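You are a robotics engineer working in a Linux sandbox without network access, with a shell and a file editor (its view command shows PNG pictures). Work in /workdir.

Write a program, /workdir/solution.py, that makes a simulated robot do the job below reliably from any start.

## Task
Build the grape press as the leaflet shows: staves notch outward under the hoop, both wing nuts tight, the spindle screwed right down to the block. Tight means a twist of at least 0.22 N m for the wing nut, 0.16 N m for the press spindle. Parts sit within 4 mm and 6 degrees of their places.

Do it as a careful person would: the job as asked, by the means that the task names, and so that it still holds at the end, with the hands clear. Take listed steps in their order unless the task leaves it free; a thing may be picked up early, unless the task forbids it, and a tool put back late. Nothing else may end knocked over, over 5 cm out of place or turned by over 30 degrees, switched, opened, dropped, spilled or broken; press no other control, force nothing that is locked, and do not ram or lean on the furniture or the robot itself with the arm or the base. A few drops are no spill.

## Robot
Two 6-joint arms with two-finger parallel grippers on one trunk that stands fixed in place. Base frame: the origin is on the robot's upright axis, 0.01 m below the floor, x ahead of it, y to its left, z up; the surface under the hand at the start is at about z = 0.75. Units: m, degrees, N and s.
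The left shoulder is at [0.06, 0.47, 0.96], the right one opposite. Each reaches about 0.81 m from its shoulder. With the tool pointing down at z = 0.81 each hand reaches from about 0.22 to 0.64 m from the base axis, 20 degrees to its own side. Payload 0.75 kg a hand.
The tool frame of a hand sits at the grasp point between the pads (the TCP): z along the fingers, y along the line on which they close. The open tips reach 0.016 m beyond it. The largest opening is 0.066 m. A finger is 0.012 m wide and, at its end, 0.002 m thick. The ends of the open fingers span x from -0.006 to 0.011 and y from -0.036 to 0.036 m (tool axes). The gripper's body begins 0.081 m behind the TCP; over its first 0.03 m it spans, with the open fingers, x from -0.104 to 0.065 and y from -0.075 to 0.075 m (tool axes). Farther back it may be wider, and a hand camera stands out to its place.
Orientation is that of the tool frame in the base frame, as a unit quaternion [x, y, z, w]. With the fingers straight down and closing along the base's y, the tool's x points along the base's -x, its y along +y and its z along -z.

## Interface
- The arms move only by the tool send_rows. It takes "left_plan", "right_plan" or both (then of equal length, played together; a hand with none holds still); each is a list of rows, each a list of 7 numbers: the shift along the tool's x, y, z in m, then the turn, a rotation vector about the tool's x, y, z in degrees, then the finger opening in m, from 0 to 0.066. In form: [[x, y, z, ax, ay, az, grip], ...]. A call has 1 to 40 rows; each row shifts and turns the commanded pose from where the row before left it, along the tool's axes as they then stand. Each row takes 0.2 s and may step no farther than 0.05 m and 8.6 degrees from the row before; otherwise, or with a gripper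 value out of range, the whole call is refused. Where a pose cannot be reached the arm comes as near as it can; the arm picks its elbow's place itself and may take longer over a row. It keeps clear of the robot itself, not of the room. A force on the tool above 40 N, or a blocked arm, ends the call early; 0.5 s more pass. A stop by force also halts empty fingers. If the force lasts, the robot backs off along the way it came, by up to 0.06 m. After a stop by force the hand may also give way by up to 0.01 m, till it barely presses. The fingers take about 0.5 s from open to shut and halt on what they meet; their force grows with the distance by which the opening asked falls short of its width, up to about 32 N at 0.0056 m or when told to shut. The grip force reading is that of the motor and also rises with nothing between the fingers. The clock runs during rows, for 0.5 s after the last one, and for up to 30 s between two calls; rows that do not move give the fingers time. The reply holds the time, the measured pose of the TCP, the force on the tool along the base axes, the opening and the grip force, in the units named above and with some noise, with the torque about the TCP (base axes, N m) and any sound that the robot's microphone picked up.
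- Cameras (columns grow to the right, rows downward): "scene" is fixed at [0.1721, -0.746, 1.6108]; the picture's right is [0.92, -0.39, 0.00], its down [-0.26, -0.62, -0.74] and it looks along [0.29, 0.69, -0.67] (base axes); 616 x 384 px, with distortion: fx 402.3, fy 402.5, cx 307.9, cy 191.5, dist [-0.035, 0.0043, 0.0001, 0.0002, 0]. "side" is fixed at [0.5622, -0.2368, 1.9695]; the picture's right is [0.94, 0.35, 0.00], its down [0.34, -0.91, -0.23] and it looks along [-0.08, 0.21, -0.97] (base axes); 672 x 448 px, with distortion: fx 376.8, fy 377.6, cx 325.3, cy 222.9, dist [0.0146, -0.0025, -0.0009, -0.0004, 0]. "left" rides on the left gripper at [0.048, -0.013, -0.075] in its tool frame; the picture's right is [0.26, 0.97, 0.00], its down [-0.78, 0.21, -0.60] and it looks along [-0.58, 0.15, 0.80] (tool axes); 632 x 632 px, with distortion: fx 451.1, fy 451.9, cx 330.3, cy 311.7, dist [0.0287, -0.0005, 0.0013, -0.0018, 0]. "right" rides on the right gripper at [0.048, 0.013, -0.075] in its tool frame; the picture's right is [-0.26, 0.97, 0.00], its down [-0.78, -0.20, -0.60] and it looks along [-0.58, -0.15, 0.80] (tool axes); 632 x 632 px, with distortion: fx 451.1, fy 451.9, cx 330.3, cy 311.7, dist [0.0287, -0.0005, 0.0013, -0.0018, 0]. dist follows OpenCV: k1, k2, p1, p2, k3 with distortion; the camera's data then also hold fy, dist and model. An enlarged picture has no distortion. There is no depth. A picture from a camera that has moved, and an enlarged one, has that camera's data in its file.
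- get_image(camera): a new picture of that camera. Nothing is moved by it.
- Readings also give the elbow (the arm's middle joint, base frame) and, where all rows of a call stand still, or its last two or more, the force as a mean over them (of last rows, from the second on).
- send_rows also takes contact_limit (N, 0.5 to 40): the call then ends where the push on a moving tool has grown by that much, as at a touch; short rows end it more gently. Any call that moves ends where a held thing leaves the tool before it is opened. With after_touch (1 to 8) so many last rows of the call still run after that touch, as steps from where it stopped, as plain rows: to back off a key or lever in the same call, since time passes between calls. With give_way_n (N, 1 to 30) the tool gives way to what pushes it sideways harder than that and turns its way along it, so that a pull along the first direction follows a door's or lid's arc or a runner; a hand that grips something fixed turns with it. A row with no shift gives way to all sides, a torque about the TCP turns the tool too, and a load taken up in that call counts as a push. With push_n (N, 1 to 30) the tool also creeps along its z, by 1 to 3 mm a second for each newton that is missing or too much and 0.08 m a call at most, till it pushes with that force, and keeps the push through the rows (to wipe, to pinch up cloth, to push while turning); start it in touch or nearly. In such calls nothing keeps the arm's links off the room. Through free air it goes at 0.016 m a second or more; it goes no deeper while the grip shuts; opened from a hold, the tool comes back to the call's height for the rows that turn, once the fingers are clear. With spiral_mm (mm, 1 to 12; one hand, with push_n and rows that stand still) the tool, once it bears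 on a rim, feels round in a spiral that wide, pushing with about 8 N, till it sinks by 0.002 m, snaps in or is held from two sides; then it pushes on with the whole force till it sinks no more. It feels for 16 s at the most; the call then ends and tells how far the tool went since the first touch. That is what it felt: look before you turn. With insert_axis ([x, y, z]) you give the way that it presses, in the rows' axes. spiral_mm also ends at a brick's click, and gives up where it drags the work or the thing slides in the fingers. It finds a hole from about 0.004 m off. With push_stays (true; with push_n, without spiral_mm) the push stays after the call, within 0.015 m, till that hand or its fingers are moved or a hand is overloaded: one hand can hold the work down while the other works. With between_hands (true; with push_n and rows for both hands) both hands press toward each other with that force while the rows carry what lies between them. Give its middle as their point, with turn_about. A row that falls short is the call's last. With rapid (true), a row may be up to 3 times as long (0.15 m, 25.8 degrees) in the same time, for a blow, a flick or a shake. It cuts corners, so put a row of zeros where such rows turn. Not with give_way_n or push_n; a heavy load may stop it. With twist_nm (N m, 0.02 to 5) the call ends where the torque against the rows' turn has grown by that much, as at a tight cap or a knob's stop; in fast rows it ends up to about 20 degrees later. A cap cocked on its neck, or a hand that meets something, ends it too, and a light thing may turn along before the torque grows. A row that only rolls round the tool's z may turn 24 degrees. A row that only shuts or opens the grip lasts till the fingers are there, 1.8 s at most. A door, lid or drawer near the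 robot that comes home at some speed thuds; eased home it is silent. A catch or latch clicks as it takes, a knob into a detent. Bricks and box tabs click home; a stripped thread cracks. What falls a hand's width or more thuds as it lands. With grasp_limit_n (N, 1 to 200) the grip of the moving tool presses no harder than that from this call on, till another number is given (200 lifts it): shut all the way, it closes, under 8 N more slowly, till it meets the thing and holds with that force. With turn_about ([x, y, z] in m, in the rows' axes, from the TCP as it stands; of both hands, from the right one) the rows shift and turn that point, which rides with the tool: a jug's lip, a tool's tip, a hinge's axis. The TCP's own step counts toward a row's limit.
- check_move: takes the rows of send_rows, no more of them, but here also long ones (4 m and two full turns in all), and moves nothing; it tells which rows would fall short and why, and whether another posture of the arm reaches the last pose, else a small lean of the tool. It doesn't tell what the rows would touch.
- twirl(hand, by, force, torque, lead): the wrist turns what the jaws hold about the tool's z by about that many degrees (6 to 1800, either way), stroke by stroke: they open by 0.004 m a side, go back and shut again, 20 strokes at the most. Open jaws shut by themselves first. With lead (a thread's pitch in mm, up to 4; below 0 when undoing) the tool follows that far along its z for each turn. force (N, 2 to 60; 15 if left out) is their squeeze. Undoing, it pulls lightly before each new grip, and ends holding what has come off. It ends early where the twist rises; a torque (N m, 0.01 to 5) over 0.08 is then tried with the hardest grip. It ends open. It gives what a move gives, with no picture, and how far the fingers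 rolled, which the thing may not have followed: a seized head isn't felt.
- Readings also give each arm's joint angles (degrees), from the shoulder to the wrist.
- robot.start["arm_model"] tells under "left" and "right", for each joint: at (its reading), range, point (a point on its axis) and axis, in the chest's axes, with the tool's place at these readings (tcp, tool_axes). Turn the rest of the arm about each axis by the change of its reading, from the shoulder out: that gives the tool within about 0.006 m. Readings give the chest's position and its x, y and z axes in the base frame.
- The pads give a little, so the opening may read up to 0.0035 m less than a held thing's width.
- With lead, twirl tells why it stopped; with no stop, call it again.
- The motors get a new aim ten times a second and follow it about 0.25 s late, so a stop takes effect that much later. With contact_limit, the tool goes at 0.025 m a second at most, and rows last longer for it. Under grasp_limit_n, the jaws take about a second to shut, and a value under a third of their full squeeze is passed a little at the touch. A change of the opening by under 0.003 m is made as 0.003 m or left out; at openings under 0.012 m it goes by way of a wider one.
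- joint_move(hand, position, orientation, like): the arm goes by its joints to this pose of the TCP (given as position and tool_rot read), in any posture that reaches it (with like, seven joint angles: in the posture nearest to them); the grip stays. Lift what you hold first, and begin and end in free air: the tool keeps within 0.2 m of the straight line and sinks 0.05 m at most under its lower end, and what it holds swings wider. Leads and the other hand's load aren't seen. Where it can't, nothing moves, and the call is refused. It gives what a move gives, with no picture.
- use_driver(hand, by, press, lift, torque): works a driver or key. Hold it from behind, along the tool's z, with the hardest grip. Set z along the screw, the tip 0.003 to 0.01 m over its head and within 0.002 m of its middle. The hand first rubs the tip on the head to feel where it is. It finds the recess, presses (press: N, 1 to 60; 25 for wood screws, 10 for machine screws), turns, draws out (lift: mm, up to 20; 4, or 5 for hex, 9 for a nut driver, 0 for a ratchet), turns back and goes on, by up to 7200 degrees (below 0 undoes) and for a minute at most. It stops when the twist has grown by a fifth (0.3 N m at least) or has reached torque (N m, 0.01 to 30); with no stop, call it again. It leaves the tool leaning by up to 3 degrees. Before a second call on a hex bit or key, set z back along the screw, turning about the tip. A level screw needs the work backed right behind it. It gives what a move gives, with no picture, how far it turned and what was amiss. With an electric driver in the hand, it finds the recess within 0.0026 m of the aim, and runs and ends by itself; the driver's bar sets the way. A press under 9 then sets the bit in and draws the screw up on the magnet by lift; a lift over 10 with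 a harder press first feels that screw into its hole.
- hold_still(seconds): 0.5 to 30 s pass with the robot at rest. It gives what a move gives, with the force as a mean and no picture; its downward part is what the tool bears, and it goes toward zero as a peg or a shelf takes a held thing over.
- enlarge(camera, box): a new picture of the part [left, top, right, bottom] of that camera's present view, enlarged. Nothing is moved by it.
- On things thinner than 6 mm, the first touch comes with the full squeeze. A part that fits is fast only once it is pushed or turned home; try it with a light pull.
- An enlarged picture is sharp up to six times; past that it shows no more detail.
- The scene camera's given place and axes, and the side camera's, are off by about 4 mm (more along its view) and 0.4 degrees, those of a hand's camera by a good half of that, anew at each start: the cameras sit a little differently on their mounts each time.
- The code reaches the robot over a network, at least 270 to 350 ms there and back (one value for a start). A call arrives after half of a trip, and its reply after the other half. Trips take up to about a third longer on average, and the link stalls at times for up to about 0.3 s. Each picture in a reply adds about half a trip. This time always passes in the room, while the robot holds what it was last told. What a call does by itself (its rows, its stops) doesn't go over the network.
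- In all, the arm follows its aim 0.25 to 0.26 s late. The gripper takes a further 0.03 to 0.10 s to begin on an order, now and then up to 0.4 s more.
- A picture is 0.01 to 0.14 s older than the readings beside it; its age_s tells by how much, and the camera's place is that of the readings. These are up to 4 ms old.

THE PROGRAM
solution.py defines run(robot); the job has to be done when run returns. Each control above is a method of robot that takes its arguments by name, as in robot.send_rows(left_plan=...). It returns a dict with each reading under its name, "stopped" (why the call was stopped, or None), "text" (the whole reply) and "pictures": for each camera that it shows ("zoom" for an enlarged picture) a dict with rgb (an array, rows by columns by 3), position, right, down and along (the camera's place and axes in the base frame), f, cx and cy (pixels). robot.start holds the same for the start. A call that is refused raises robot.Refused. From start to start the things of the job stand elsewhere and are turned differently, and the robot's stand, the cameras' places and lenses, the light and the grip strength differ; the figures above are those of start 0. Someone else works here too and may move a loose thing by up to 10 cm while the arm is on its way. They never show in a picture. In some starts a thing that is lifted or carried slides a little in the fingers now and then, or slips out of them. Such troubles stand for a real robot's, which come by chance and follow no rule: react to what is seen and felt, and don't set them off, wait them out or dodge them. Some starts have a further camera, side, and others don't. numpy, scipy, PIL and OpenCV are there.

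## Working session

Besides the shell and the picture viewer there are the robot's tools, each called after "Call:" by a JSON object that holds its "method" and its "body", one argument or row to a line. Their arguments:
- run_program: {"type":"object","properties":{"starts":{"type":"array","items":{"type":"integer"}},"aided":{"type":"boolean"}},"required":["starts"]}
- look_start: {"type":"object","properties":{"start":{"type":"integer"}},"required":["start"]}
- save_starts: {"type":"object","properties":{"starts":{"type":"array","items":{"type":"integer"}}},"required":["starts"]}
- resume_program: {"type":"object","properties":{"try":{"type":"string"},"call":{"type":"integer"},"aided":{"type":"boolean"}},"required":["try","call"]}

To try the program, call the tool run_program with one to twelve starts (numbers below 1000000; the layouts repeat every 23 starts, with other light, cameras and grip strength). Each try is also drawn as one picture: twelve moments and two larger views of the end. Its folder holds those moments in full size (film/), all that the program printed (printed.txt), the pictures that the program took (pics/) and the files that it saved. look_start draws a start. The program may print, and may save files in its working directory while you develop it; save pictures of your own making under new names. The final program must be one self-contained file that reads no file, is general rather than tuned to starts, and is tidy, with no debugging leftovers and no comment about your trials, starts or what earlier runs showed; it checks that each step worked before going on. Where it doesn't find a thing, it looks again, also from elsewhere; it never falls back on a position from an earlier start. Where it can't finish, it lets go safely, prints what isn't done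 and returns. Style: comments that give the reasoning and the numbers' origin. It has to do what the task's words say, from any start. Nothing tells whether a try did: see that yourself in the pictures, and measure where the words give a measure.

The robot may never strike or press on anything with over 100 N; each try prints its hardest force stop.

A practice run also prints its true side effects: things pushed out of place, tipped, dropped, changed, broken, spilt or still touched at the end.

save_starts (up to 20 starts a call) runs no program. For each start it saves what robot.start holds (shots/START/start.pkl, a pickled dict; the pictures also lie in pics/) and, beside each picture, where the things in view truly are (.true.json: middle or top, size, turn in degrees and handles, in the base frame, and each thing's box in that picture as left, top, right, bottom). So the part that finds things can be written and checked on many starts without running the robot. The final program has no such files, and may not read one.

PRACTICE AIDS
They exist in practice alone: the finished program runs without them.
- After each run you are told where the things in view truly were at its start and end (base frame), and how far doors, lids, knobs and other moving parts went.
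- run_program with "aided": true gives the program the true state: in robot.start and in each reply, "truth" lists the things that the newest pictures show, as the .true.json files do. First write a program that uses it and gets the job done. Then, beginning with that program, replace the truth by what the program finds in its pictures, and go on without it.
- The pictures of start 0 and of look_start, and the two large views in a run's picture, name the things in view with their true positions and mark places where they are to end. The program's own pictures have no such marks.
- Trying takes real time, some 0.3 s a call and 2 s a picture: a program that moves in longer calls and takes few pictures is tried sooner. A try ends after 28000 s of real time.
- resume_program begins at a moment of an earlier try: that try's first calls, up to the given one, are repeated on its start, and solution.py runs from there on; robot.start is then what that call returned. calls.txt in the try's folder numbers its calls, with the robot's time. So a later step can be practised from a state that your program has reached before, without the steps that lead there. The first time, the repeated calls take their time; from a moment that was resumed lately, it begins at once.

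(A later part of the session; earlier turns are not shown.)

View /tmp/sc0.png

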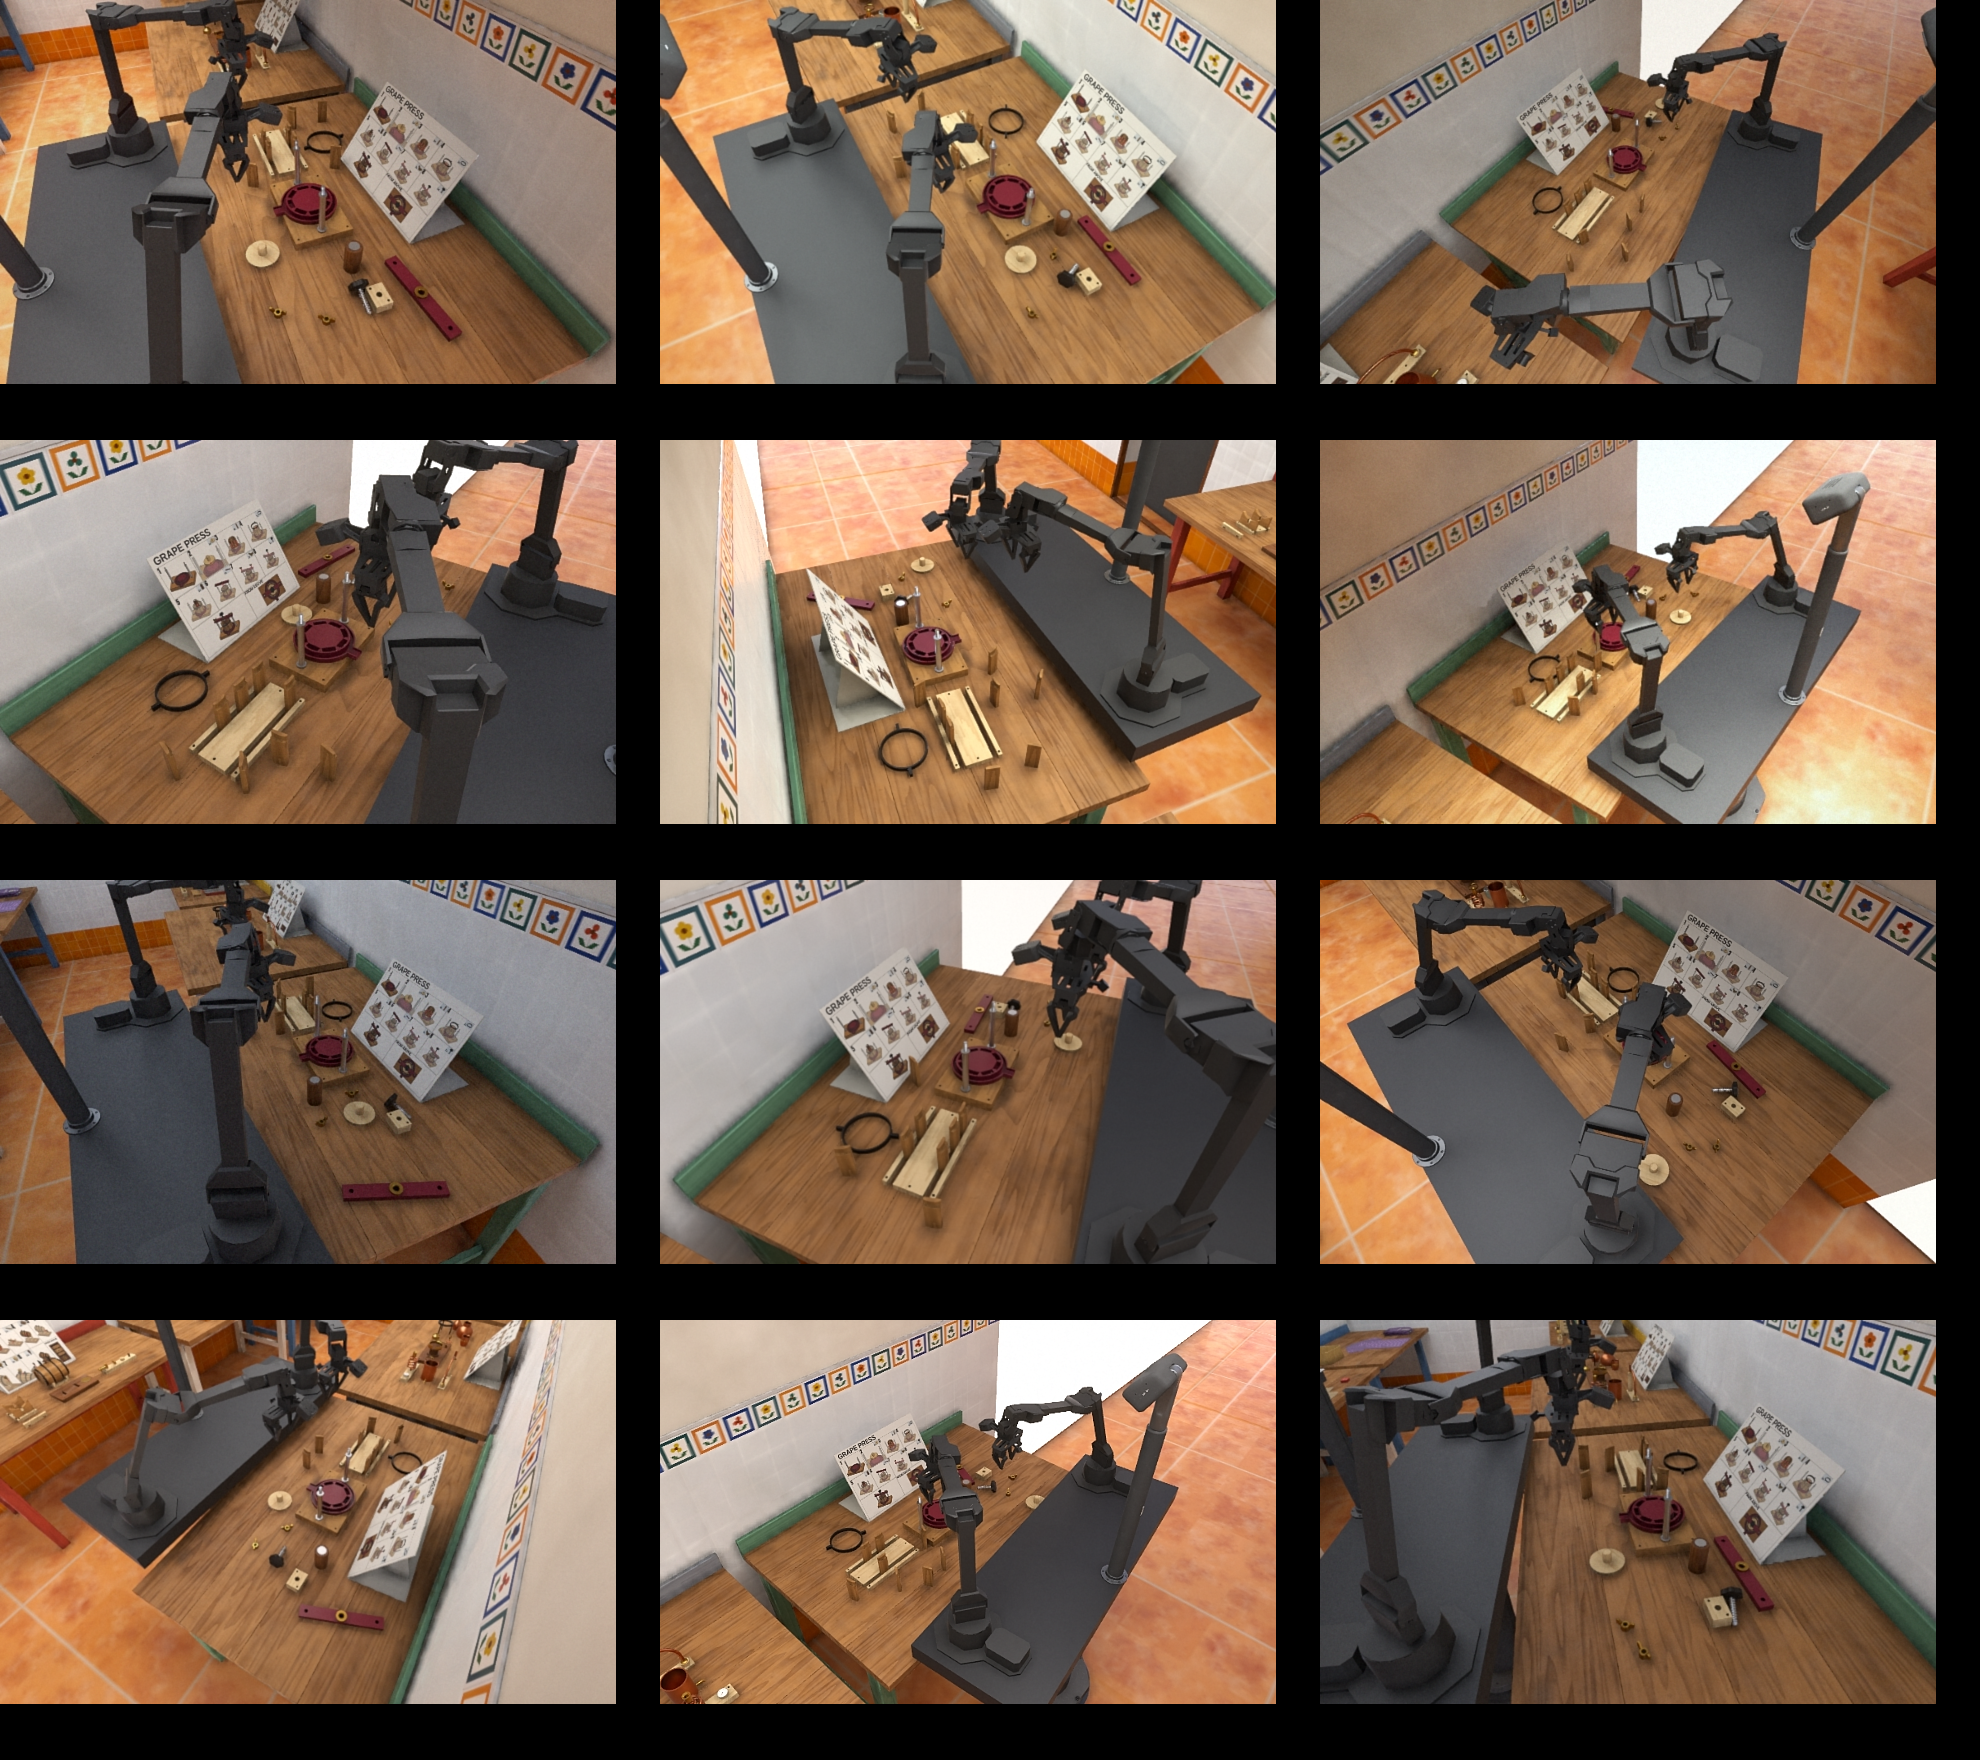

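```bash
cd /workdir && cat > /tmp/b.py <<'E'
import json,glob,pickle
import numpy as np
L={}
for s in range(40):
    th=L.setdefault(s,{})
    for f in glob.glob(f'shots/{s}/pics/*.true.json'):
        for t in json.load(open(f))['things']:
            th[(t['name'],tuple(t['centre']))]=t
for nm in ['iron hoop','press beam','press spindle','pressing block','pressing plate','wing nut','leaflet']:
    print(nm)
    print('; '.join(f"{s}:{t['centre'][0]:.2f},{t['centre'][1]:.2f},{t['yaw']:.0f}"+(f",t{t['tilt']}" if t['tilt'] else '') for s in range(25) for k,t in L[s].items() if t['name']==nm))
P=np.array([t['centre'] for s in L for t in L[s].values() if t['name']=='oak stave'])
print(P.min(0),P.max(0), set(t['tilt'] for s in L for t in L[s].values() if t['name']=='oak stave'))
r=np.hypot(P[:,0]-.06,P[:,1]-.47);print(r.min(),r.max(),np.sort(r)[-20:])
print(set((t['name'],tuple(t['size'])) for s in L for t in L[s].values()))
print([ (s,[t['foot_top_z'][0] for t in L[s].values() if t['name']=='oak stave'][0], sum(t['name']=='oak stave' for t in L[s].values())) for s in L])
E
python3 /tmp/b.py; python3 -c "import cv2,scipy,numpy;print(cv2.__version__,scipy.__version__,numpy.__version__)"; python3 -c "import matplotlib" ; python3 -c "import torch"; python3 -c "import mujoco"; which gcc g++ cc
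```

```text
iron hoop
0:0.69,0.35,-82; 1:0.71,0.29,-30; 2:0.75,0.18,-9; 3:0.72,0.20,-13; 4:0.68,0.32,-4; 5:0.60,0.37,4; 6:0.73,0.26,-22; 7:0.71,0.33,103; 8:0.66,0.21,1; 9:0.67,0.34,96; 10:0.73,0.34,-20; 11:0.72,0.31,-8; 12:0.72,0.24,-9; 13:0.68,0.30,-29; 14:0.72,0.25,7; 15:0.72,0.29,17; 16:0.67,0.27,16; 17:0.74,0.33,-1; 18:0.71,0.10,-31; 19:0.67,0.25,3; 20:0.75,0.29,7; 21:0.71,0.30,3; 22:0.69,0.29,-5; 23:0.74,0.30,-82; 24:0.71,0.29,-30
press beam
0:0.64,-0.33,-85; 1:0.71,-0.31,92; 2:0.77,-0.44,-173; 3:0.69,-0.51,-106; 4:0.70,-0.37,-37; 5:0.72,-0.27,102; 6:0.41,-0.51,153; 7:0.65,-0.30,-86; 8:0.69,-0.34,-95; 9:0.77,-0.38,24; 10:0.64,-0.29,151; 11:0.74,-0.25,-83; 12:0.64,-0.49,-83; 13:0.69,-0.31,-86; 14:0.69,-0.39,37; 15:0.76,-0.45,81; 16:0.66,-0.43,-50; 17:0.69,-0.38,-94; 18:0.58,-0.62,-71; 19:0.76,-0.45,-138; 20:0.80,-0.37,94; 21:0.65,-0.46,75; 22:0.63,-0.38,108; 23:0.69,-0.38,-85; 24:0.71,-0.31,92
press spindle
0:0.51,-0.29,-140,t74; 1:0.56,-0.33,27,t74; 2:0.52,-0.45,-178,t74; 3:0.55,-0.46,86,t74; 4:0.48,-0.28,-138,t74; 5:0.61,-0.20,149,t74; 6:0.58,-0.31,-74,t74; 7:0.54,-0.34,134,t74; 8:0.60,-0.37,89,t74; 9:0.49,-0.31,174,t74; 10:0.46,-0.24,23,t74; 11:0.68,-0.37,-56,t74; 12:0.53,-0.45,106,t74; 13:0.54,-0.28,-91,t74; 14:0.49,-0.39,-151,t74; 15:0.54,-0.36,-87,t74; 16:0.47,-0.30,-32,t74; 17:0.58,-0.36,62,t74; 18:0.68,-0.41,123,t74; 19:0.59,-0.43,-72,t74; 20:0.71,-0.36,97; 21:0.53,-0.34,60,t74; 22:0.45,-0.33,-173,t74; 23:0.55,-0.34,-140,t74; 24:0.56,-0.33,27,t74
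pressing block
0:0.53,-0.18,-65; 1:0.63,-0.19,-120; 2:0.69,-0.34,119; 3:0.60,-0.30,92; 4:0.53,-0.18,-175; 5:0.47,-0.13,112; 6:0.40,-0.15,119; 7:0.51,-0.23,133; 8:0.43,-0.31,-88; 9:0.62,-0.25,16; 10:0.51,-0.15,-17; 11:0.64,-0.22,-50; 12:0.66,-0.25,63; 13:0.64,-0.11,154; 14:0.52,-0.28,52; 15:0.62,-0.29,162; 16:0.55,-0.27,-14; 17:0.58,-0.17,-87; 18:0.54,-0.36,-95; 19:0.65,-0.27,129; 20:0.77,-0.20,-24; 21:0.63,-0.29,-3; 22:0.55,-0.15,78; 23:0.58,-0.24,-65; 24:0.63,-0.19,-120
pressing plate
0:0.33,-0.06,-65; 1:0.46,-0.23,104; 2:0.53,-0.62,-76; 3:0.62,-0.19,66; 4:0.36,-0.47,170; 5:0.37,-0.20,-122; 6:0.48,-0.26,88; 7:0.31,-0.24,-77; 8:0.25,-0.42,116; 9:0.35,-0.12,-97; 10:0.24,-0.28,-28; 11:0.41,-0.18,-59; 12:0.51,-0.34,81; 13:0.40,-0.21,-27; 14:0.31,-0.18,165; 15:0.51,-0.23,17; 16:0.29,-0.06,-70; 17:0.36,-0.30,151; 18:0.35,-0.45,-67; 19:0.41,-0.27,99; 20:0.52,-0.21,155; 21:0.65,-0.12,78; 22:0.31,-0.08,-36; 23:0.37,-0.11,-65; 24:0.46,-0.23,104
wing nut
0:0.30,-0.24,141; 0:0.40,-0.30,139; 1:0.56,-0.26,44; 1:0.40,-0.38,-72; 2:0.45,-0.36,-158; 2:0.41,-0.47,-60; 3:0.36,-0.27,-50; 3:0.28,-0.55,-12; 4:0.36,-0.20,14; 4:0.46,-0.42,-139; 5:0.50,-0.26,79; 5:0.41,-0.37,-159; 6:0.50,-0.18,-22; 6:0.36,-0.24,8; 7:0.40,-0.33,-109; 7:0.42,-0.44,-54; 8:0.38,-0.43,113; 8:0.44,-0.49,31; 9:0.45,-0.21,-132; 9:0.40,-0.33,-60; 10:0.37,-0.26,-60; 10:0.41,-0.37,50; 11:0.43,-0.38,152; 11:0.46,-0.45,-63; 12:0.38,-0.32,99; 12:0.32,-0.35,-6; 13:0.28,-0.23,-108; 13:0.47,-0.40,-1; 14:0.38,-0.39,-115; 14:0.31,-0.37,6; 15:0.35,-0.43,-152; 15:0.60,-0.46,-118; 16:0.33,-0.24,45; 16:0.41,-0.37,-100; 17:0.42,-0.17,-70; 17:0.43,-0.45,84; 18:0.44,-0.39,111; 18:0.49,-0.56,112; 19:0.32,-0.35,-165; 19:0.40,-0.39,-47; 20:0.42,-0.23,66; 20:0.65,-0.42,99; 21:0.28,-0.31,-10; 21:0.34,-0.38,89; 22:0.34,-0.25,89; 22:0.43,-0.49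,136; 23:0.35,-0.29,141; 23:0.45,-0.35,139; 24:0.56,-0.26,44; 24:0.40,-0.38,-72
leaflet
4:0.73,-0.02,-90
[ 0.264 -0.09   0.778] [0.793 0.599 0.797] {0}
0.26120490041344935 0.7899227810362226 [0.65015767 0.6546816  0.6546816  0.66204834 0.67293387 0.6759534
 0.6759534  0.67993014 0.67993603 0.68629148 0.68673212 0.69613576
 0.71240438 0.71240438 0.72101664 0.72680809 0.73238241 0.73369817
 0.7495492  0.78992278]
{('press beam', (0.25, 0.036, 0.022)), ('leaflet', (0.42, 0.193, 0.265)), ('wing nut', (0.042, 0.021, 0.023)), ('pressing plate', (0.09, 0.09, 0.041)), ('copper coil', (0.056, 0.056, 0.122)), ('press spindle', (0.052, 0.052, 0.083)), ('iron hoop', (0.125, 0.166, 0.014)), ('pressing block', (0.046, 0.046, 0.085)), ('oak stave', (0.014, 0.035, 0.095))}
[(0, 0.75, 8), (1, 0.749, 8), (2, 0.734, 8), (3, 0.734, 8), (4, 0.732, 8), (5, 0.75, 8), (6, 0.744, 8), (7, 0.733, 8), (8, 0.74, 8), (9, 0.732, 8), (10, 0.735, 8), (11, 0.73, 8), (12, 0.73, 8), (13, 0.748, 8), (14, 0.745, 8), (15, 0.745, 8), (16, 0.739, 8), (17, 0.745, 8), (18, 0.736, 8), (19, 0.743, 8), (20, 0.741, 8), (21, 0.748, 8), (22, 0.743, 8), (23, 0.733, 8), (24, 0.739, 8), (25, 0.744, 8), (26, 0.744, 8), (27, 0.738, 8), (28, 0.739, 8), (29, 0.737, 8), (30, 0.746, 8), (31, 0.737, 8), (32, 0.74, 8), (33, 0.741, 8), (34, 0.741, 8), (35, 0.739, 8), (36, 0.734, 8), (37, 0.733, 8), (38, 0.739, 8), (39, 0.731, 8)]
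4.12.0 1.16.1 2.3.5Traceback (most recent call last):
  File "<string>", line 1, in <module>
    import matplotlib
ModuleNotFoundError: No module named 'matplotlib'
Traceback (most recent call last):
  File "<string>", line 1, in <module>
    import torch
ModuleNotFoundError: No module named 'torch'
which: no gcc in (/usr/local/sbin:/usr/local/bin:/usr/sbin:/usr/bin:/sbin:/bin)
which: no g++ in (/usr/local/sbin:/usr/local/bin:/usr/sbin:/usr/bin:/sbin:/bin)
which: no cc in (/usr/local/sbin:/usr/local/bin:/usr/sbin:/usr/bin:/sbin:/bin)
```

View /tmp/sd1.png

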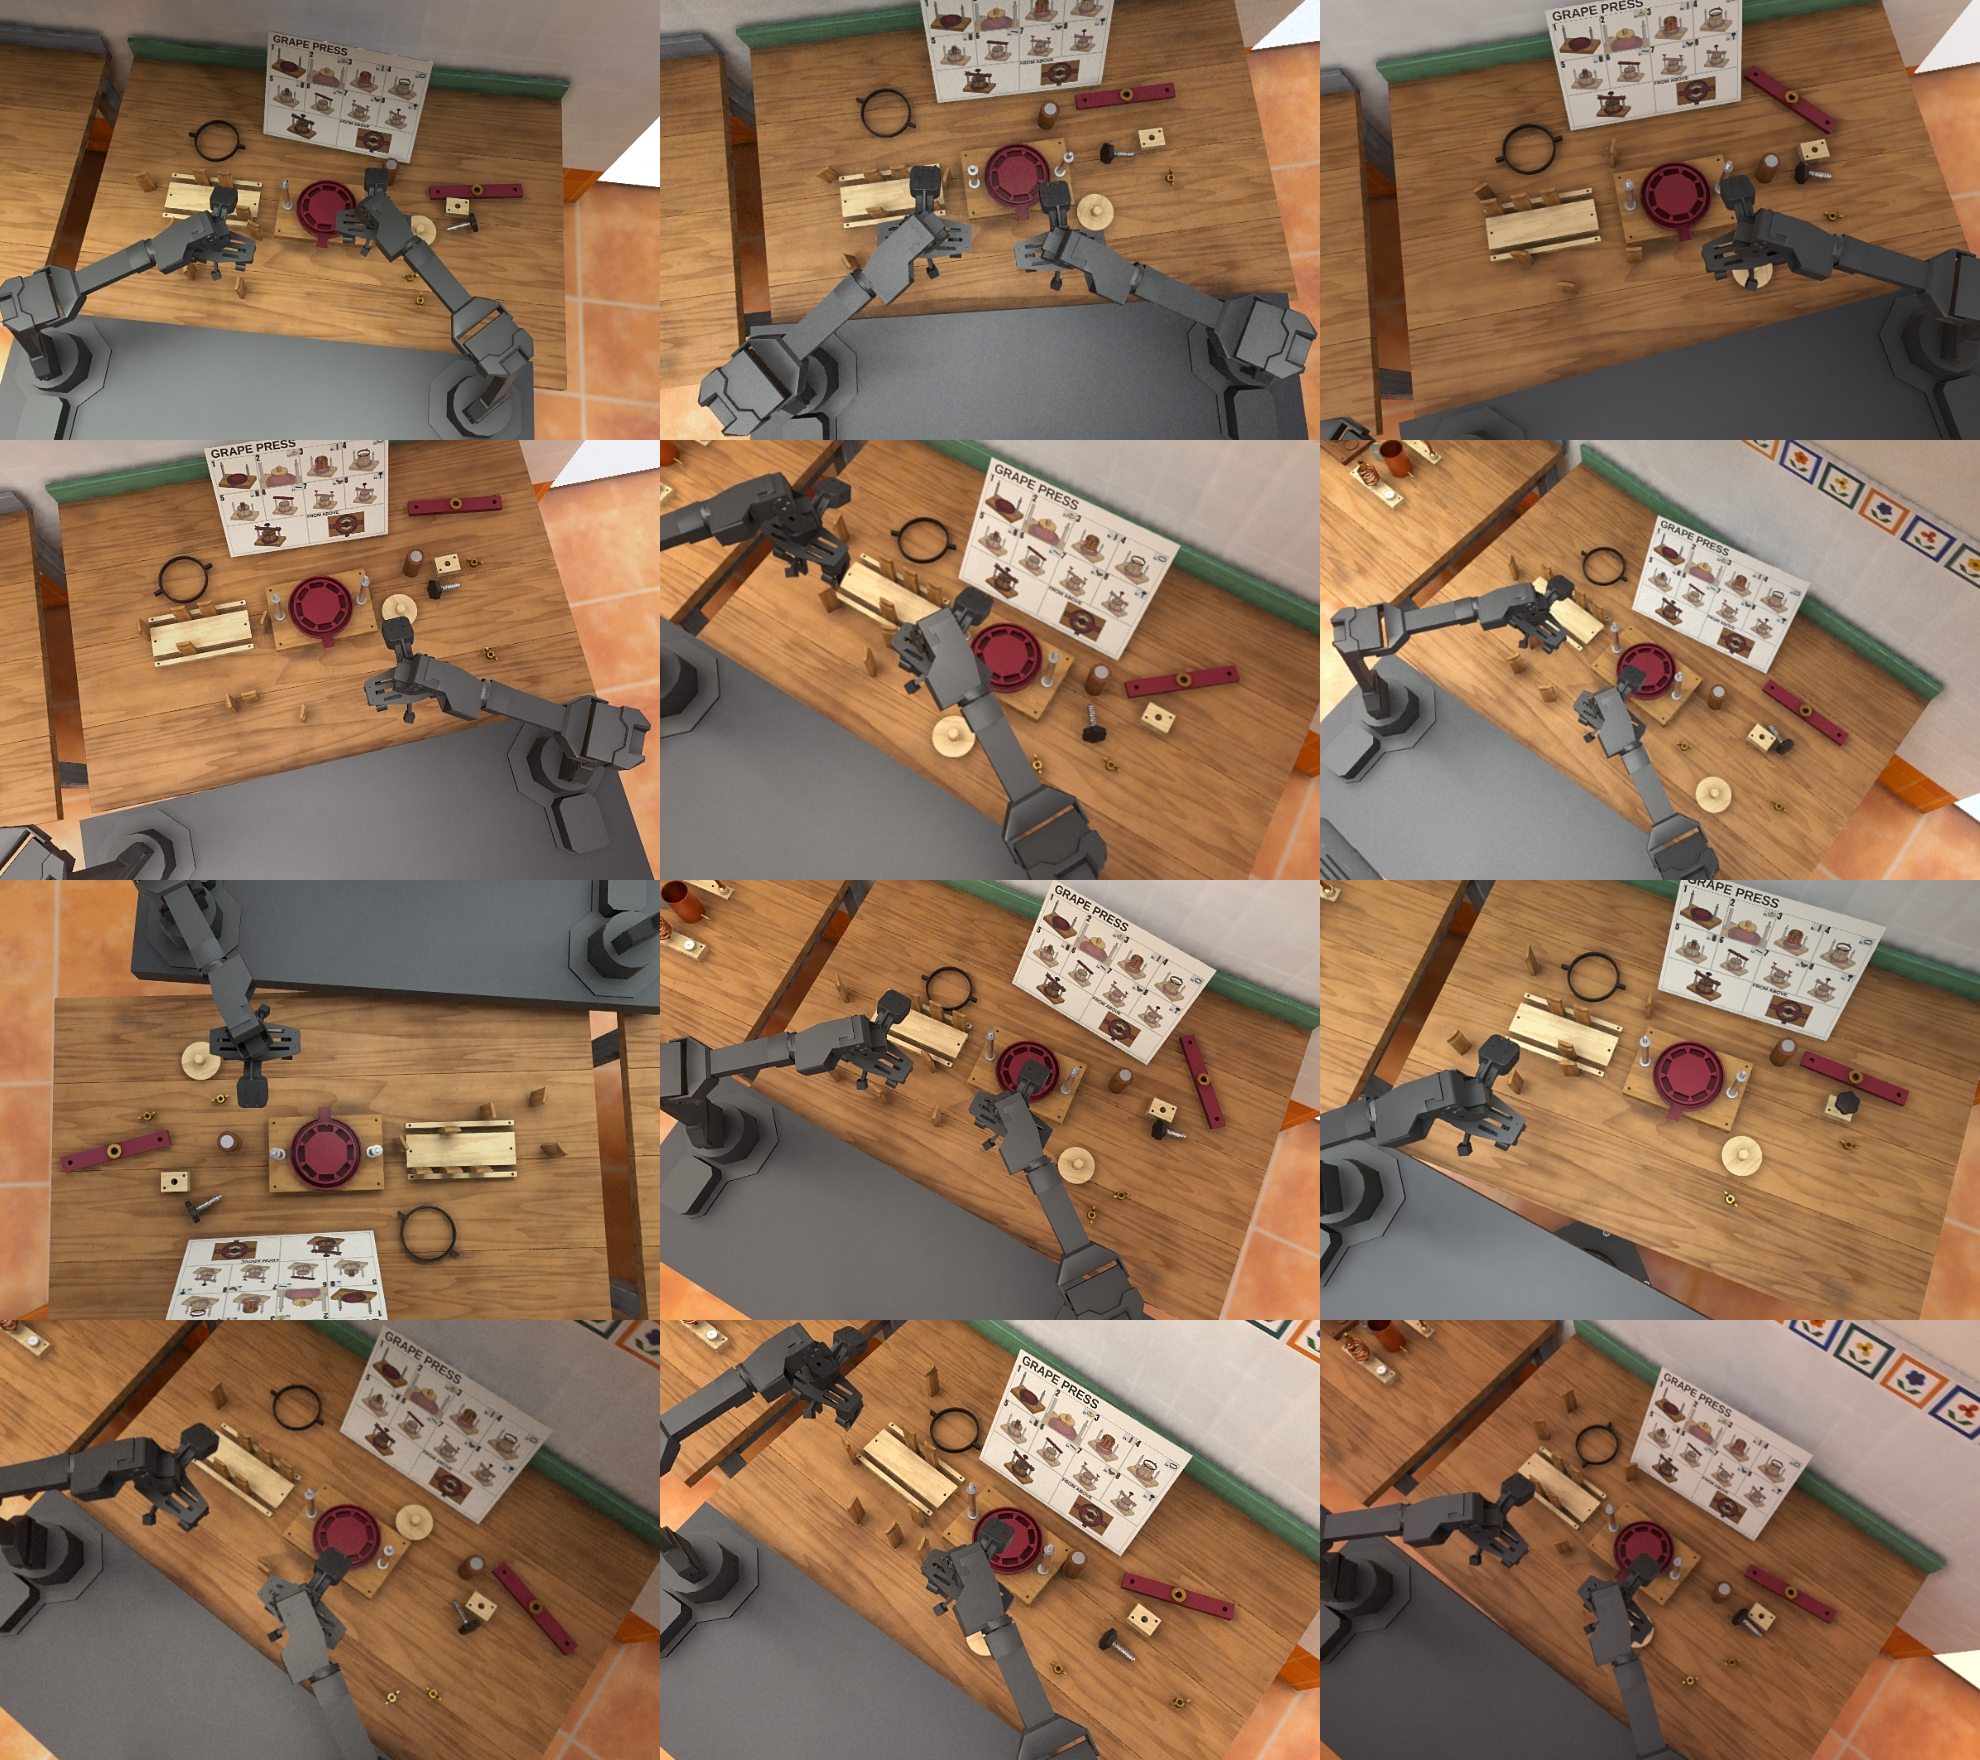

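```bash
cd /workdir && mkdir -p dev && cat > solution.py <<'E'
import numpy as np, pickle, time, os
from scipy.spatial.transform import Rotation as Rot
def run(robot):
    print(os.getcwd(), dir(robot))
    t=time.time()
    print(robot.start.keys())
    print(robot.start.get('truth'))
    r=robot.enlarge(camera='scene',box=[335,75,490,250]); print(r['text'], {k:v for k,v in r['pictures']['zoom'].items() if k!='rgb'}, r['pictures']['zoom']['rgb'].shape, time.time()-t)
    # tilt the hand to look at the leaflet
    r=robot.send_rows(right_plan=[[-0.015,0.008,0,0,-4,0,0.066]]*8); print(r['text'], r.keys(), r['pictures'].keys(), time.time()-t)
    r=robot.get_image(camera='right'); print(r['text'], time.time()-t); print(r.get('truth'))
    r=robot.send_rows(right_plan=[[0,0,0,0,0,0,0.0]]*3); print(r['text'], time.time()-t)
    r=robot.get_image(camera='right'); print(r['text'], time.time()-t)
    r=robot.enlarge(camera='side',box=[290,170,390,270]); print(time.time()-t)
    r=robot.enlarge(camera='side',box=[230,260,370,400])
    r=robot.enlarge(camera='side',box=[340,90,470,220])
    r=robot.enlarge(camera='left',box=[270,170,450,350])
    r=robot.check_move(right_plan=[[-0.5,0.008,0,0,-4,0,0.066]]); print(r, time.time()-t)
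E
```

```text
(no output)
```

Call:
{"method": "run_program", "body": {
  "starts": [0],
  "aided": true
}}

```text
start 0: the program ran to its end; ended at 8 s after 10 calls; force stops 0; side effects: none; picture: runs/004_start0/film.png
truly, at the start (base frame, m): oak stave middle [0.621, 0.494, 0.797], turned -146.0 degrees; oak stave middle [0.477, 0.391, 0.797], turned 177.0 degrees; oak stave middle [0.474, 0.326, 0.797], turned 177.0 degrees; oak stave middle [0.386, 0.227, 0.797], turned 55.0 degrees; oak stave middle [0.746, 0.49, 0.797], turned 73.0 degrees; oak stave middle [0.567, 0.386, 0.797], turned 177.0 degrees; oak stave middle [0.563, 0.321, 0.797], turned 177.0 degrees; oak stave middle [0.668, 0.208, 0.797], turned 56.0 degrees; iron hoop middle [0.693, 0.353, 0.757], turned -82.0 degrees; pressing plate middle [0.325, -0.058, 0.77], turned -65.0 degrees; pressing block middle [0.529, -0.184, 0.792], turned -65.0 degrees; press beam middle [0.641, -0.332, 0.761], turned -85.0 degrees; wing nut middle [0.303, -0.242, 0.761], turned 141.0 degrees; wing nut middle [0.401, -0.303, 0.761], turned 139.0 degrees; press spindle middle [0.505, -0.289, 0.767], turned -140.0 degrees
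truly, at the end (base frame, m): oak stave middle [0.621, 0.494, 0.797], turned -146.0 degrees; oak stave middle [0.477, 0.391, 0.797], turned 177.0 degrees; oak stave middle [0.474, 0.326, 0.797], turned 177.0 degrees; oak stave middle [0.386, 0.227, 0.797], turned 55.0 degrees; oak stave middle [0.746, 0.49, 0.797], turned 73.0 degrees; oak stave middle [0.567, 0.386, 0.797], turned 177.0 degrees; oak stave middle [0.563, 0.321, 0.797], turned 177.0 degrees; oak stave middle [0.668, 0.208, 0.797], turned 56.0 degrees; iron hoop middle [0.693, 0.353, 0.757], turned -82.0 degrees; pressing plate middle [0.325, -0.058, 0.77], turned -65.0 degrees; pressing block middle [0.529, -0.184, 0.792], turned -65.0 degrees; press beam middle [0.641, -0.332, 0.761], turned -85.0 degrees; wing nut middle [0.303, -0.242, 0.761], turned 141.0 degrees; wing nut middle [0.401, -0.303, 0.761], turned 139.0 degrees; press spindle middle [0.505, -0.289, 0.767], turned -140.0 degrees
topped': None, 'text': 'right hand would fall short: row 1 (row 1: the arm is stretched; short by 0.5 m and 4.0 degrees; no clear posture reaches the last pose from here)', 'right hand would fall short': 'row 1 (row 1: the arm is stretched; short by 0.5 m and 4.0 degrees; no clear posture reaches the last pose from here)', 'truth': [{'name': 'oak stave', 'centre': [0.621, 0.494, 0.797], 'size': [0.014, 0.035, 0.095], 'yaw': -146.0, 'tilt': 0, 'foot_top_z': [0.75, 0.845]}, {'name': 'oak stave', 'centre': [0.477, 0.391, 0.797], 'size': [0.014, 0.035, 0.095], 'yaw': 177.0, 'tilt': 0, 'foot_top_z': [0.75, 0.845]}, {'name': 'oak stave', 'centre': [0.474, 0.326, 0.797], 'size': [0.014, 0.035, 0.095], 'yaw': 177.0, 'tilt': 0, 'foot_top_z': [0.75, 0.845]}, {'name': 'oak stave', 'centre': [0.386, 0.227, 0.797], 'size':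 [0.014, 0.035, 0.095], 'yaw': 55.0, 'tilt': 0, 'foot_top_z': [0.75, 0.845]}, {'name': 'oak stave', 'centre': [0.746, 0.49, 0.797], 'size': [0.014, 0.035, 0.095], 'yaw': 73.0, 'tilt': 0, 'foot_top_z': [0.75, 0.845]}, {'name': 'oak stave', 'centre': [0.567, 0.386, 0.797], 'size': [0.014, 0.035, 0.095], 'yaw': 177.0, 'tilt': 0, 'foot_top_z': [0.75, 0.845]}, {'name': 'oak stave', 'centre': [0.563, 0.321, 0.797], 'size': [0.014, 0.035, 0.095], 'yaw': 177.0, 'tilt': 0, 'foot_top_z': [0.75, 0.845]}, {'name': 'oak stave', 'centre': [0.668, 0.208, 0.797], 'size': [0.014, 0.035, 0.095], 'yaw': 56.0, 'tilt': 0, 'foot_top_z': [0.75, 0.845]}, {'name': 'iron hoop', 'centre': [0.693, 0.353, 0.757], 'size': [0.125, 0.166, 0.014], 'yaw': -82.0, 'tilt': 0, 'foot_top_z': [0.75, 0.764]}, {'name': 'pressing plate', 'centre': [0.325, -0.058, 0.77], 'size': [0.09, 0.09, 0.041], 'yaw': -65.0, 'tilt': 0, 'foot_top_z': [0.75, 0.791]}, {'name': 'pressing block', 'centre': [0.529, -0.184, 0.792], 'size': [0.046, 0.046, 0.085], 'yaw': -65.0, 'tilt': 0, 'foot_top_z': [0.75, 0.835]}, {'name': 'press beam', 'centre': [0.641, -0.332, 0.761], 'size': [0.25, 0.036, 0.022], 'yaw': -85.0, 'tilt': 0, 'foot_top_z': [0.75, 0.772]}, {'name': 'wing nut', 'centre': [0.303, -0.242, 0.761], 'size': [0.042, 0.021, 0.023], 'yaw': 141.0, 'tilt': 0, 'foot_top_z': [0.75, 0.773]}, {'name': 'wing nut', 'centre': [0.401, -0.303, 0.761], 'size': [0.042, 0.021, 0.023], 'yaw': 139.0, 'tilt': 0, 'foot_top_z': [0.75, 0.773]}, {'name': 'press spindle', 'centre': [0.505, -0.289, 0.767], 'size': [0.052, 0.052, 0.083], 'yaw': -140.0, 'tilt': 74, 'foot_top_z': [0.725, 0.808]}], 'pictures': {}} 7.563933849334717
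```

```bash
cd /workdir && ls -R runs/004_start0 && cut -c1-600 runs/004_start0/printed.txt | grep -v -e ^left_ -e ^chest -e elbow; cat runs/004_start0/calls.txt | cut -c1-300
```

```text
runs/004_start0:
calls.txt
film
film.png
pics
printed.txt
solution.py

runs/004_start0/film:
00_0s.png
01_0s.png
02_0s.png
03_5s.png
04_5s.png
05_5s.png
06_5s.png
07_5s.png
08_5s.png
09_8s.png
10_8s.png
11_8s.png

runs/004_start0/pics:
000_left.json
000_left.png
000_right.json
000_right.png
000_scene.json
000_scene.png
000_side.json
000_side.png
001_zoom.json
001_zoom.png
003_right.json
003_right.png
005_right.json
005_right.png
007_zoom.json
007_zoom.png
008_zoom.json
008_zoom.png
009_zoom.json
009_zoom.png
010_zoom.json
010_zoom.png
/workdir/runs/004_start0 ['Refused', '__class__', '__copy__', '__deepcopy__', '__delattr__', '__dict__', '__dir__', '__doc__', '__eq__', '__firstlineno__', '__format__', '__ge__', '__getattr__', '__getattribute__', '__getstate__', '__gt__', '__hash__', '__init__', '__init_subclass__', '__le__', '__lt__', '__module__', '__ne__', '__new__', '__reduce__', '__reduce_ex__', '__repr__', '__setattr__', '__sizeof__', '__static_attributes__', '__str__', '__subclasshook__', '__weakref__', '_answer', '_n', 'start']
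[{'name': 'oak stave', 'centre': [0.621, 0.494, 0.797], 'size': [0.014, 0.035, 0.095], 'yaw': -146.0, 'tilt': 0, 'foot_top_z': [0.75, 0.845]}, {'name': 'oak stave', 'centre': [0.477, 0.391, 0.797], 'size': [0.014, 0.035, 0.095], 'yaw': 177.0, 'tilt': 0, 'foot_top_z': [0.75, 0.845]}, {'name': 'oak stave', 'centre': [0.474, 0.326, 0.797], 'size': [0.014, 0.035, 0.095], 'yaw': 177.0, 'tilt': 0, 'foot_top_z': [0.75, 0.845]}, {'name': 'oak stave', 'centre': [0.386, 0.227, 0.797], 'size': [0.014, 0.035, 0.095], 'yaw': 55.0, 'tilt': 0, 'foot_top_z': [0.75, 0.845]}, {'name': 'oak stave', 'centre': [0.
2.18 times; it has an f, cx and cy of its own {'position': array([ 0.1721, -0.746 ,  1.6108]), 'right': array([ 0.9226, -0.3857,  0.    ]), 'down': array([-0.2575, -0.616 , -0.7445]), 'along': array([ 0.2872,  0.6869, -0.6677]), 'f': 877.3, 'cx': 77.8, 'cy': 256.4, 'age_s': 0.044} (385, 616, 3) 0.554664134979248
clock: 2.3
right_position: [0.3567, 0.0054, 1.0589]
right_tool_rot: [0.002, 0.988, -0.003, 0.157]
right_contact_force: [-9.8, -18.9, -8.1]
right_torque: [0.45, -0.14, 0.14]
right_finger_gap: 0.0661
right_gripper_force: 0.0
right_joint angles: [63.8, 46.8, 0.0, 18.2, -17.0, 106.4, 57.9]
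right hand out of reach, approached as far as the arm can: row 5 (row 5: the arm is stretched; short by 0.006 m and 1.0 degrees)
right joints allow a turn about the tool's z of: [120.0, -230.0]
taken 2.521982192993164
[{'name': 'oak stave', 'centre': [0.621, 0.494, 0.797], 'size': [0.014, 0.035, 0.095], 'yaw': -146.0, 'tilt': 0, 'foot_top_z': [0.75, 0.845]}, {'name': 'oak stave', 'centre': [0.477, 0.391, 0.797], 'size': [0.014, 0.035, 0.095], 'yaw': 177.0, 'tilt': 0, 'foot_top_z': [0.75, 0.845]}, {'name': 'oak stave', 'centre': [0.474, 0.326, 0.797], 'size': [0.014, 0.035, 0.095], 'yaw': 177.0, 'tilt': 0, 'foot_top_z': [0.75, 0.845]}, {'name': 'oak stave', 'centre': [0.386, 0.227, 0.797], 'size': [0.014, 0.035, 0.095], 'yaw': 55.0, 'tilt': 0, 'foot_top_z': [0.75, 0.845]}, {'name': 'oak stave', 'centre': [0.
clock: 4.8
right_position: [0.3576, 0.006, 1.0599]
right_tool_rot: [0.002, 0.987, -0.004, 0.161]
right_contact_force: [-3.5, -9.9, -3.1]
right_mean force: [-4.11, -10.0, -2.74]
right_torque: [0.41, -0.14, 0.15]
right_finger_gap: 0.0
right_gripper_force: 23.0
right_joint angles: [63.9, 48.6, 0.0, 14.6, -17.6, 108.1, 57.3]
right joints allow a turn about the tool's z of: [120.0, -230.0]
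taken 4.401612997055054
5.1398046016693115
{'stopped': None, 'text': 'right hand would fall short: row 1 (row 1: the arm is stretched; short by 0.5 m and 4.0 degrees; no clear posture reaches the last pose from here)', 'right hand would fall short': 'row 1 (row 1: the arm is stretched; short by 0.5 m and 4.0 degrees; no clear posture reaches the last pose from here)', 'truth': [{'name': 'oak stave', 'centre': [0.621, 0.494, 0.797], 'size': [0.014, 0.035, 0.095], 'yaw': -146.0, 'tilt': 0, 'foot_top_z': [0.75, 0.845]}, {'name': 'oak stave', 'centre': [0.477, 0.391, 0.797], 'size': [0.014, 0.035, 0.095], 'yaw': 177.0, 'tilt': 0, 'foot_top
1 0.2 s enlarge
2 2.3 s send_rows
3 2.7 s get_image
4 4.8 s send_rows
5 5.2 s get_image
6 5.8 s enlarge
7 6.3 s enlarge
8 6.8 s enlarge
9 7.5 s enlarge
10 8.0 s check_move
```

View /workdir/runs/004_start0/film.png

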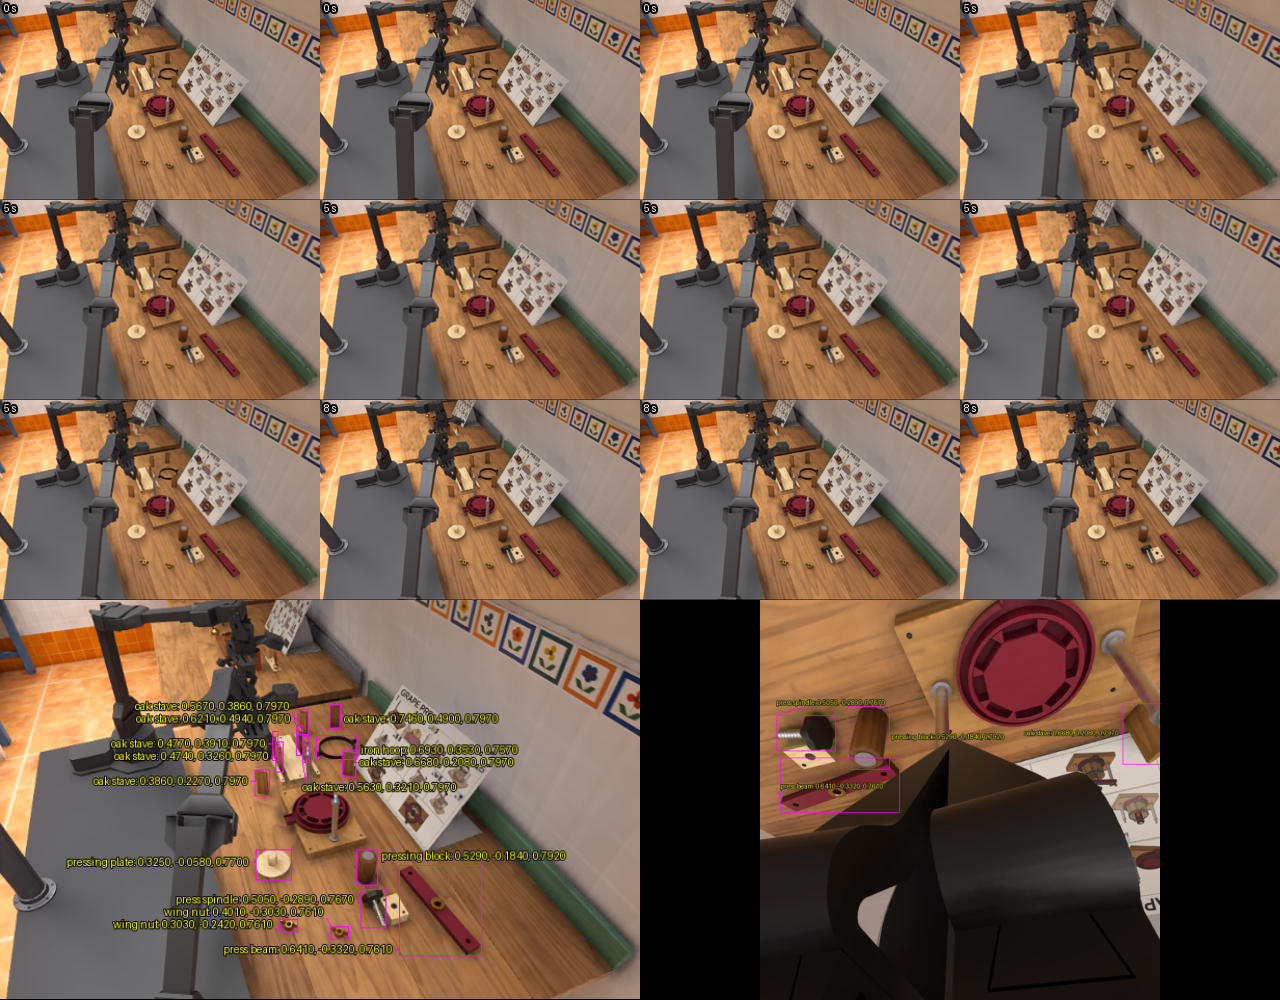

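```bash
cd /workdir && cat > solution.py <<'E'
def run(robot):
    for box in ([275,10,365,70],[355,25,445,85],[270,45,360,105],[350,60,440,120],[265,80,355,140],[340,90,430,150]):
        r=robot.enlarge(camera='side',box=[box[0]+65,box[1]+22,box[2]+65,box[3]+22]); print(r['text'])
    r=robot.enlarge(camera='side',box=[440,60,530,120])
    r=robot.enlarge(camera='side',box=[425,100,515,160])
    r=robot.enlarge(camera='side',box=[290,170,410,270])
E
```

```text
(no output)
```

Call:
{"method": "run_program", "body": {
  "starts": [22]
}}

```text
start 22: the program ran to its end; ended at 5 s after 9 calls; force stops 0; side effects: none; picture: runs/005_start22/film.png
truly, at the start (base frame, m): oak stave middle [0.477, 0.451, 0.791], turned 153.0 degrees; oak stave middle [0.365, 0.335, 0.791], turned 99.0 degrees; oak stave middle [0.369, 0.22, 0.791], turned -88.0 degrees; oak stave middle [0.438, 0.211, 0.791], turned -5.0 degrees; oak stave middle [0.753, 0.404, 0.791], turned -91.0 degrees; oak stave middle [0.583, 0.342, 0.791], turned 175.0 degrees; oak stave middle [0.578, 0.277, 0.791], turned 175.0 degrees; oak stave middle [0.378, 0.141, 0.791], turned -76.0 degrees; iron hoop middle [0.689, 0.29, 0.75], turned -5.0 degrees; pressing plate middle [0.308, -0.079, 0.764], turned -36.0 degrees; pressing block middle [0.55, -0.153, 0.786], turned 78.0 degrees; press beam middle [0.631, -0.379, 0.754], turned 108.0 degrees; wing nut middle [0.339, -0.248, 0.755], turned 89.0 degrees; wing nut middle [0.428, -0.494, 0.755], turned 136.0 degrees; press spindle middle [0.451, -0.333, 0.761], turned -173.0 degrees
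truly, at the end (base frame, m): oak stave middle [0.477, 0.451, 0.791], turned 153.0 degrees; oak stave middle [0.365, 0.335, 0.791], turned 99.0 degrees; oak stave middle [0.369, 0.22, 0.791], turned -88.0 degrees; oak stave middle [0.438, 0.211, 0.791], turned -5.0 degrees; oak stave middle [0.753, 0.404, 0.791], turned -91.0 degrees; oak stave middle [0.583, 0.342, 0.791], turned 175.0 degrees; oak stave middle [0.578, 0.277, 0.791], turned 175.0 degrees; oak stave middle [0.378, 0.141, 0.791], turned -76.0 degrees; iron hoop middle [0.689, 0.29, 0.75], turned -5.0 degrees; pressing plate middle [0.308, -0.079, 0.764], turned -36.0 degrees; pressing block middle [0.55, -0.153, 0.786], turned 78.0 degrees; press beam middle [0.631, -0.379, 0.754], turned 108.0 degrees; wing nut middle [0.339, -0.248, 0.755], turned 89.0 degrees; wing nut middle [0.428, -0.494, 0.755], turned 136.0 degrees; press spindle middle [0.451, -0.333, 0.761], turned -173.0 degrees
7.48 times; it has an f, cx and cy of its own
7.49 times; it has an f, cx and cy of its own
7.47 times; it has an f, cx and cy of its own
7.48 times; it has an f, cx and cy of its own
7.48 times; it has an f, cx and cy of its own
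7.48 times; it has an f, cx and cy of its own
```

```bash
cd /workdir && cat > dev/mont.py <<'E'
import sys
from PIL import Image, ImageDraw
import os
def mont(files,out,cols=3,w=None,label=True):
    ims=[Image.open(f).convert('RGB') if isinstance(f,str) else Image.fromarray(f) for f in files]
    if w: ims=[im.resize((w,int(im.height*w/im.width)),Image.LANCZOS) for im in ims]
    W=max(i.width for i in ims);H=max(i.height for i in ims)
    M=Image.new('RGB',(W*min(cols,len(ims)),H*((len(ims)+cols-1)//cols)))
    for k,im in enumerate(ims):
        if label and isinstance(files[k],str): ImageDraw.Draw(im).text((3,3),os.path.basename(files[k]),fill=(0,255,255))
        M.paste(im,((k%cols)*W,(k//cols)*H))
    M.save(out)
if __name__=='__main__':
    mont(sys.argv[4:],sys.argv[1],int(sys.argv[2]),int(sys.argv[3]) or None)
E
python3 dev/mont.py /tmp/m.png 3 0 runs/005_start22/pics/*zoom.png
```

```text
(no output)
```

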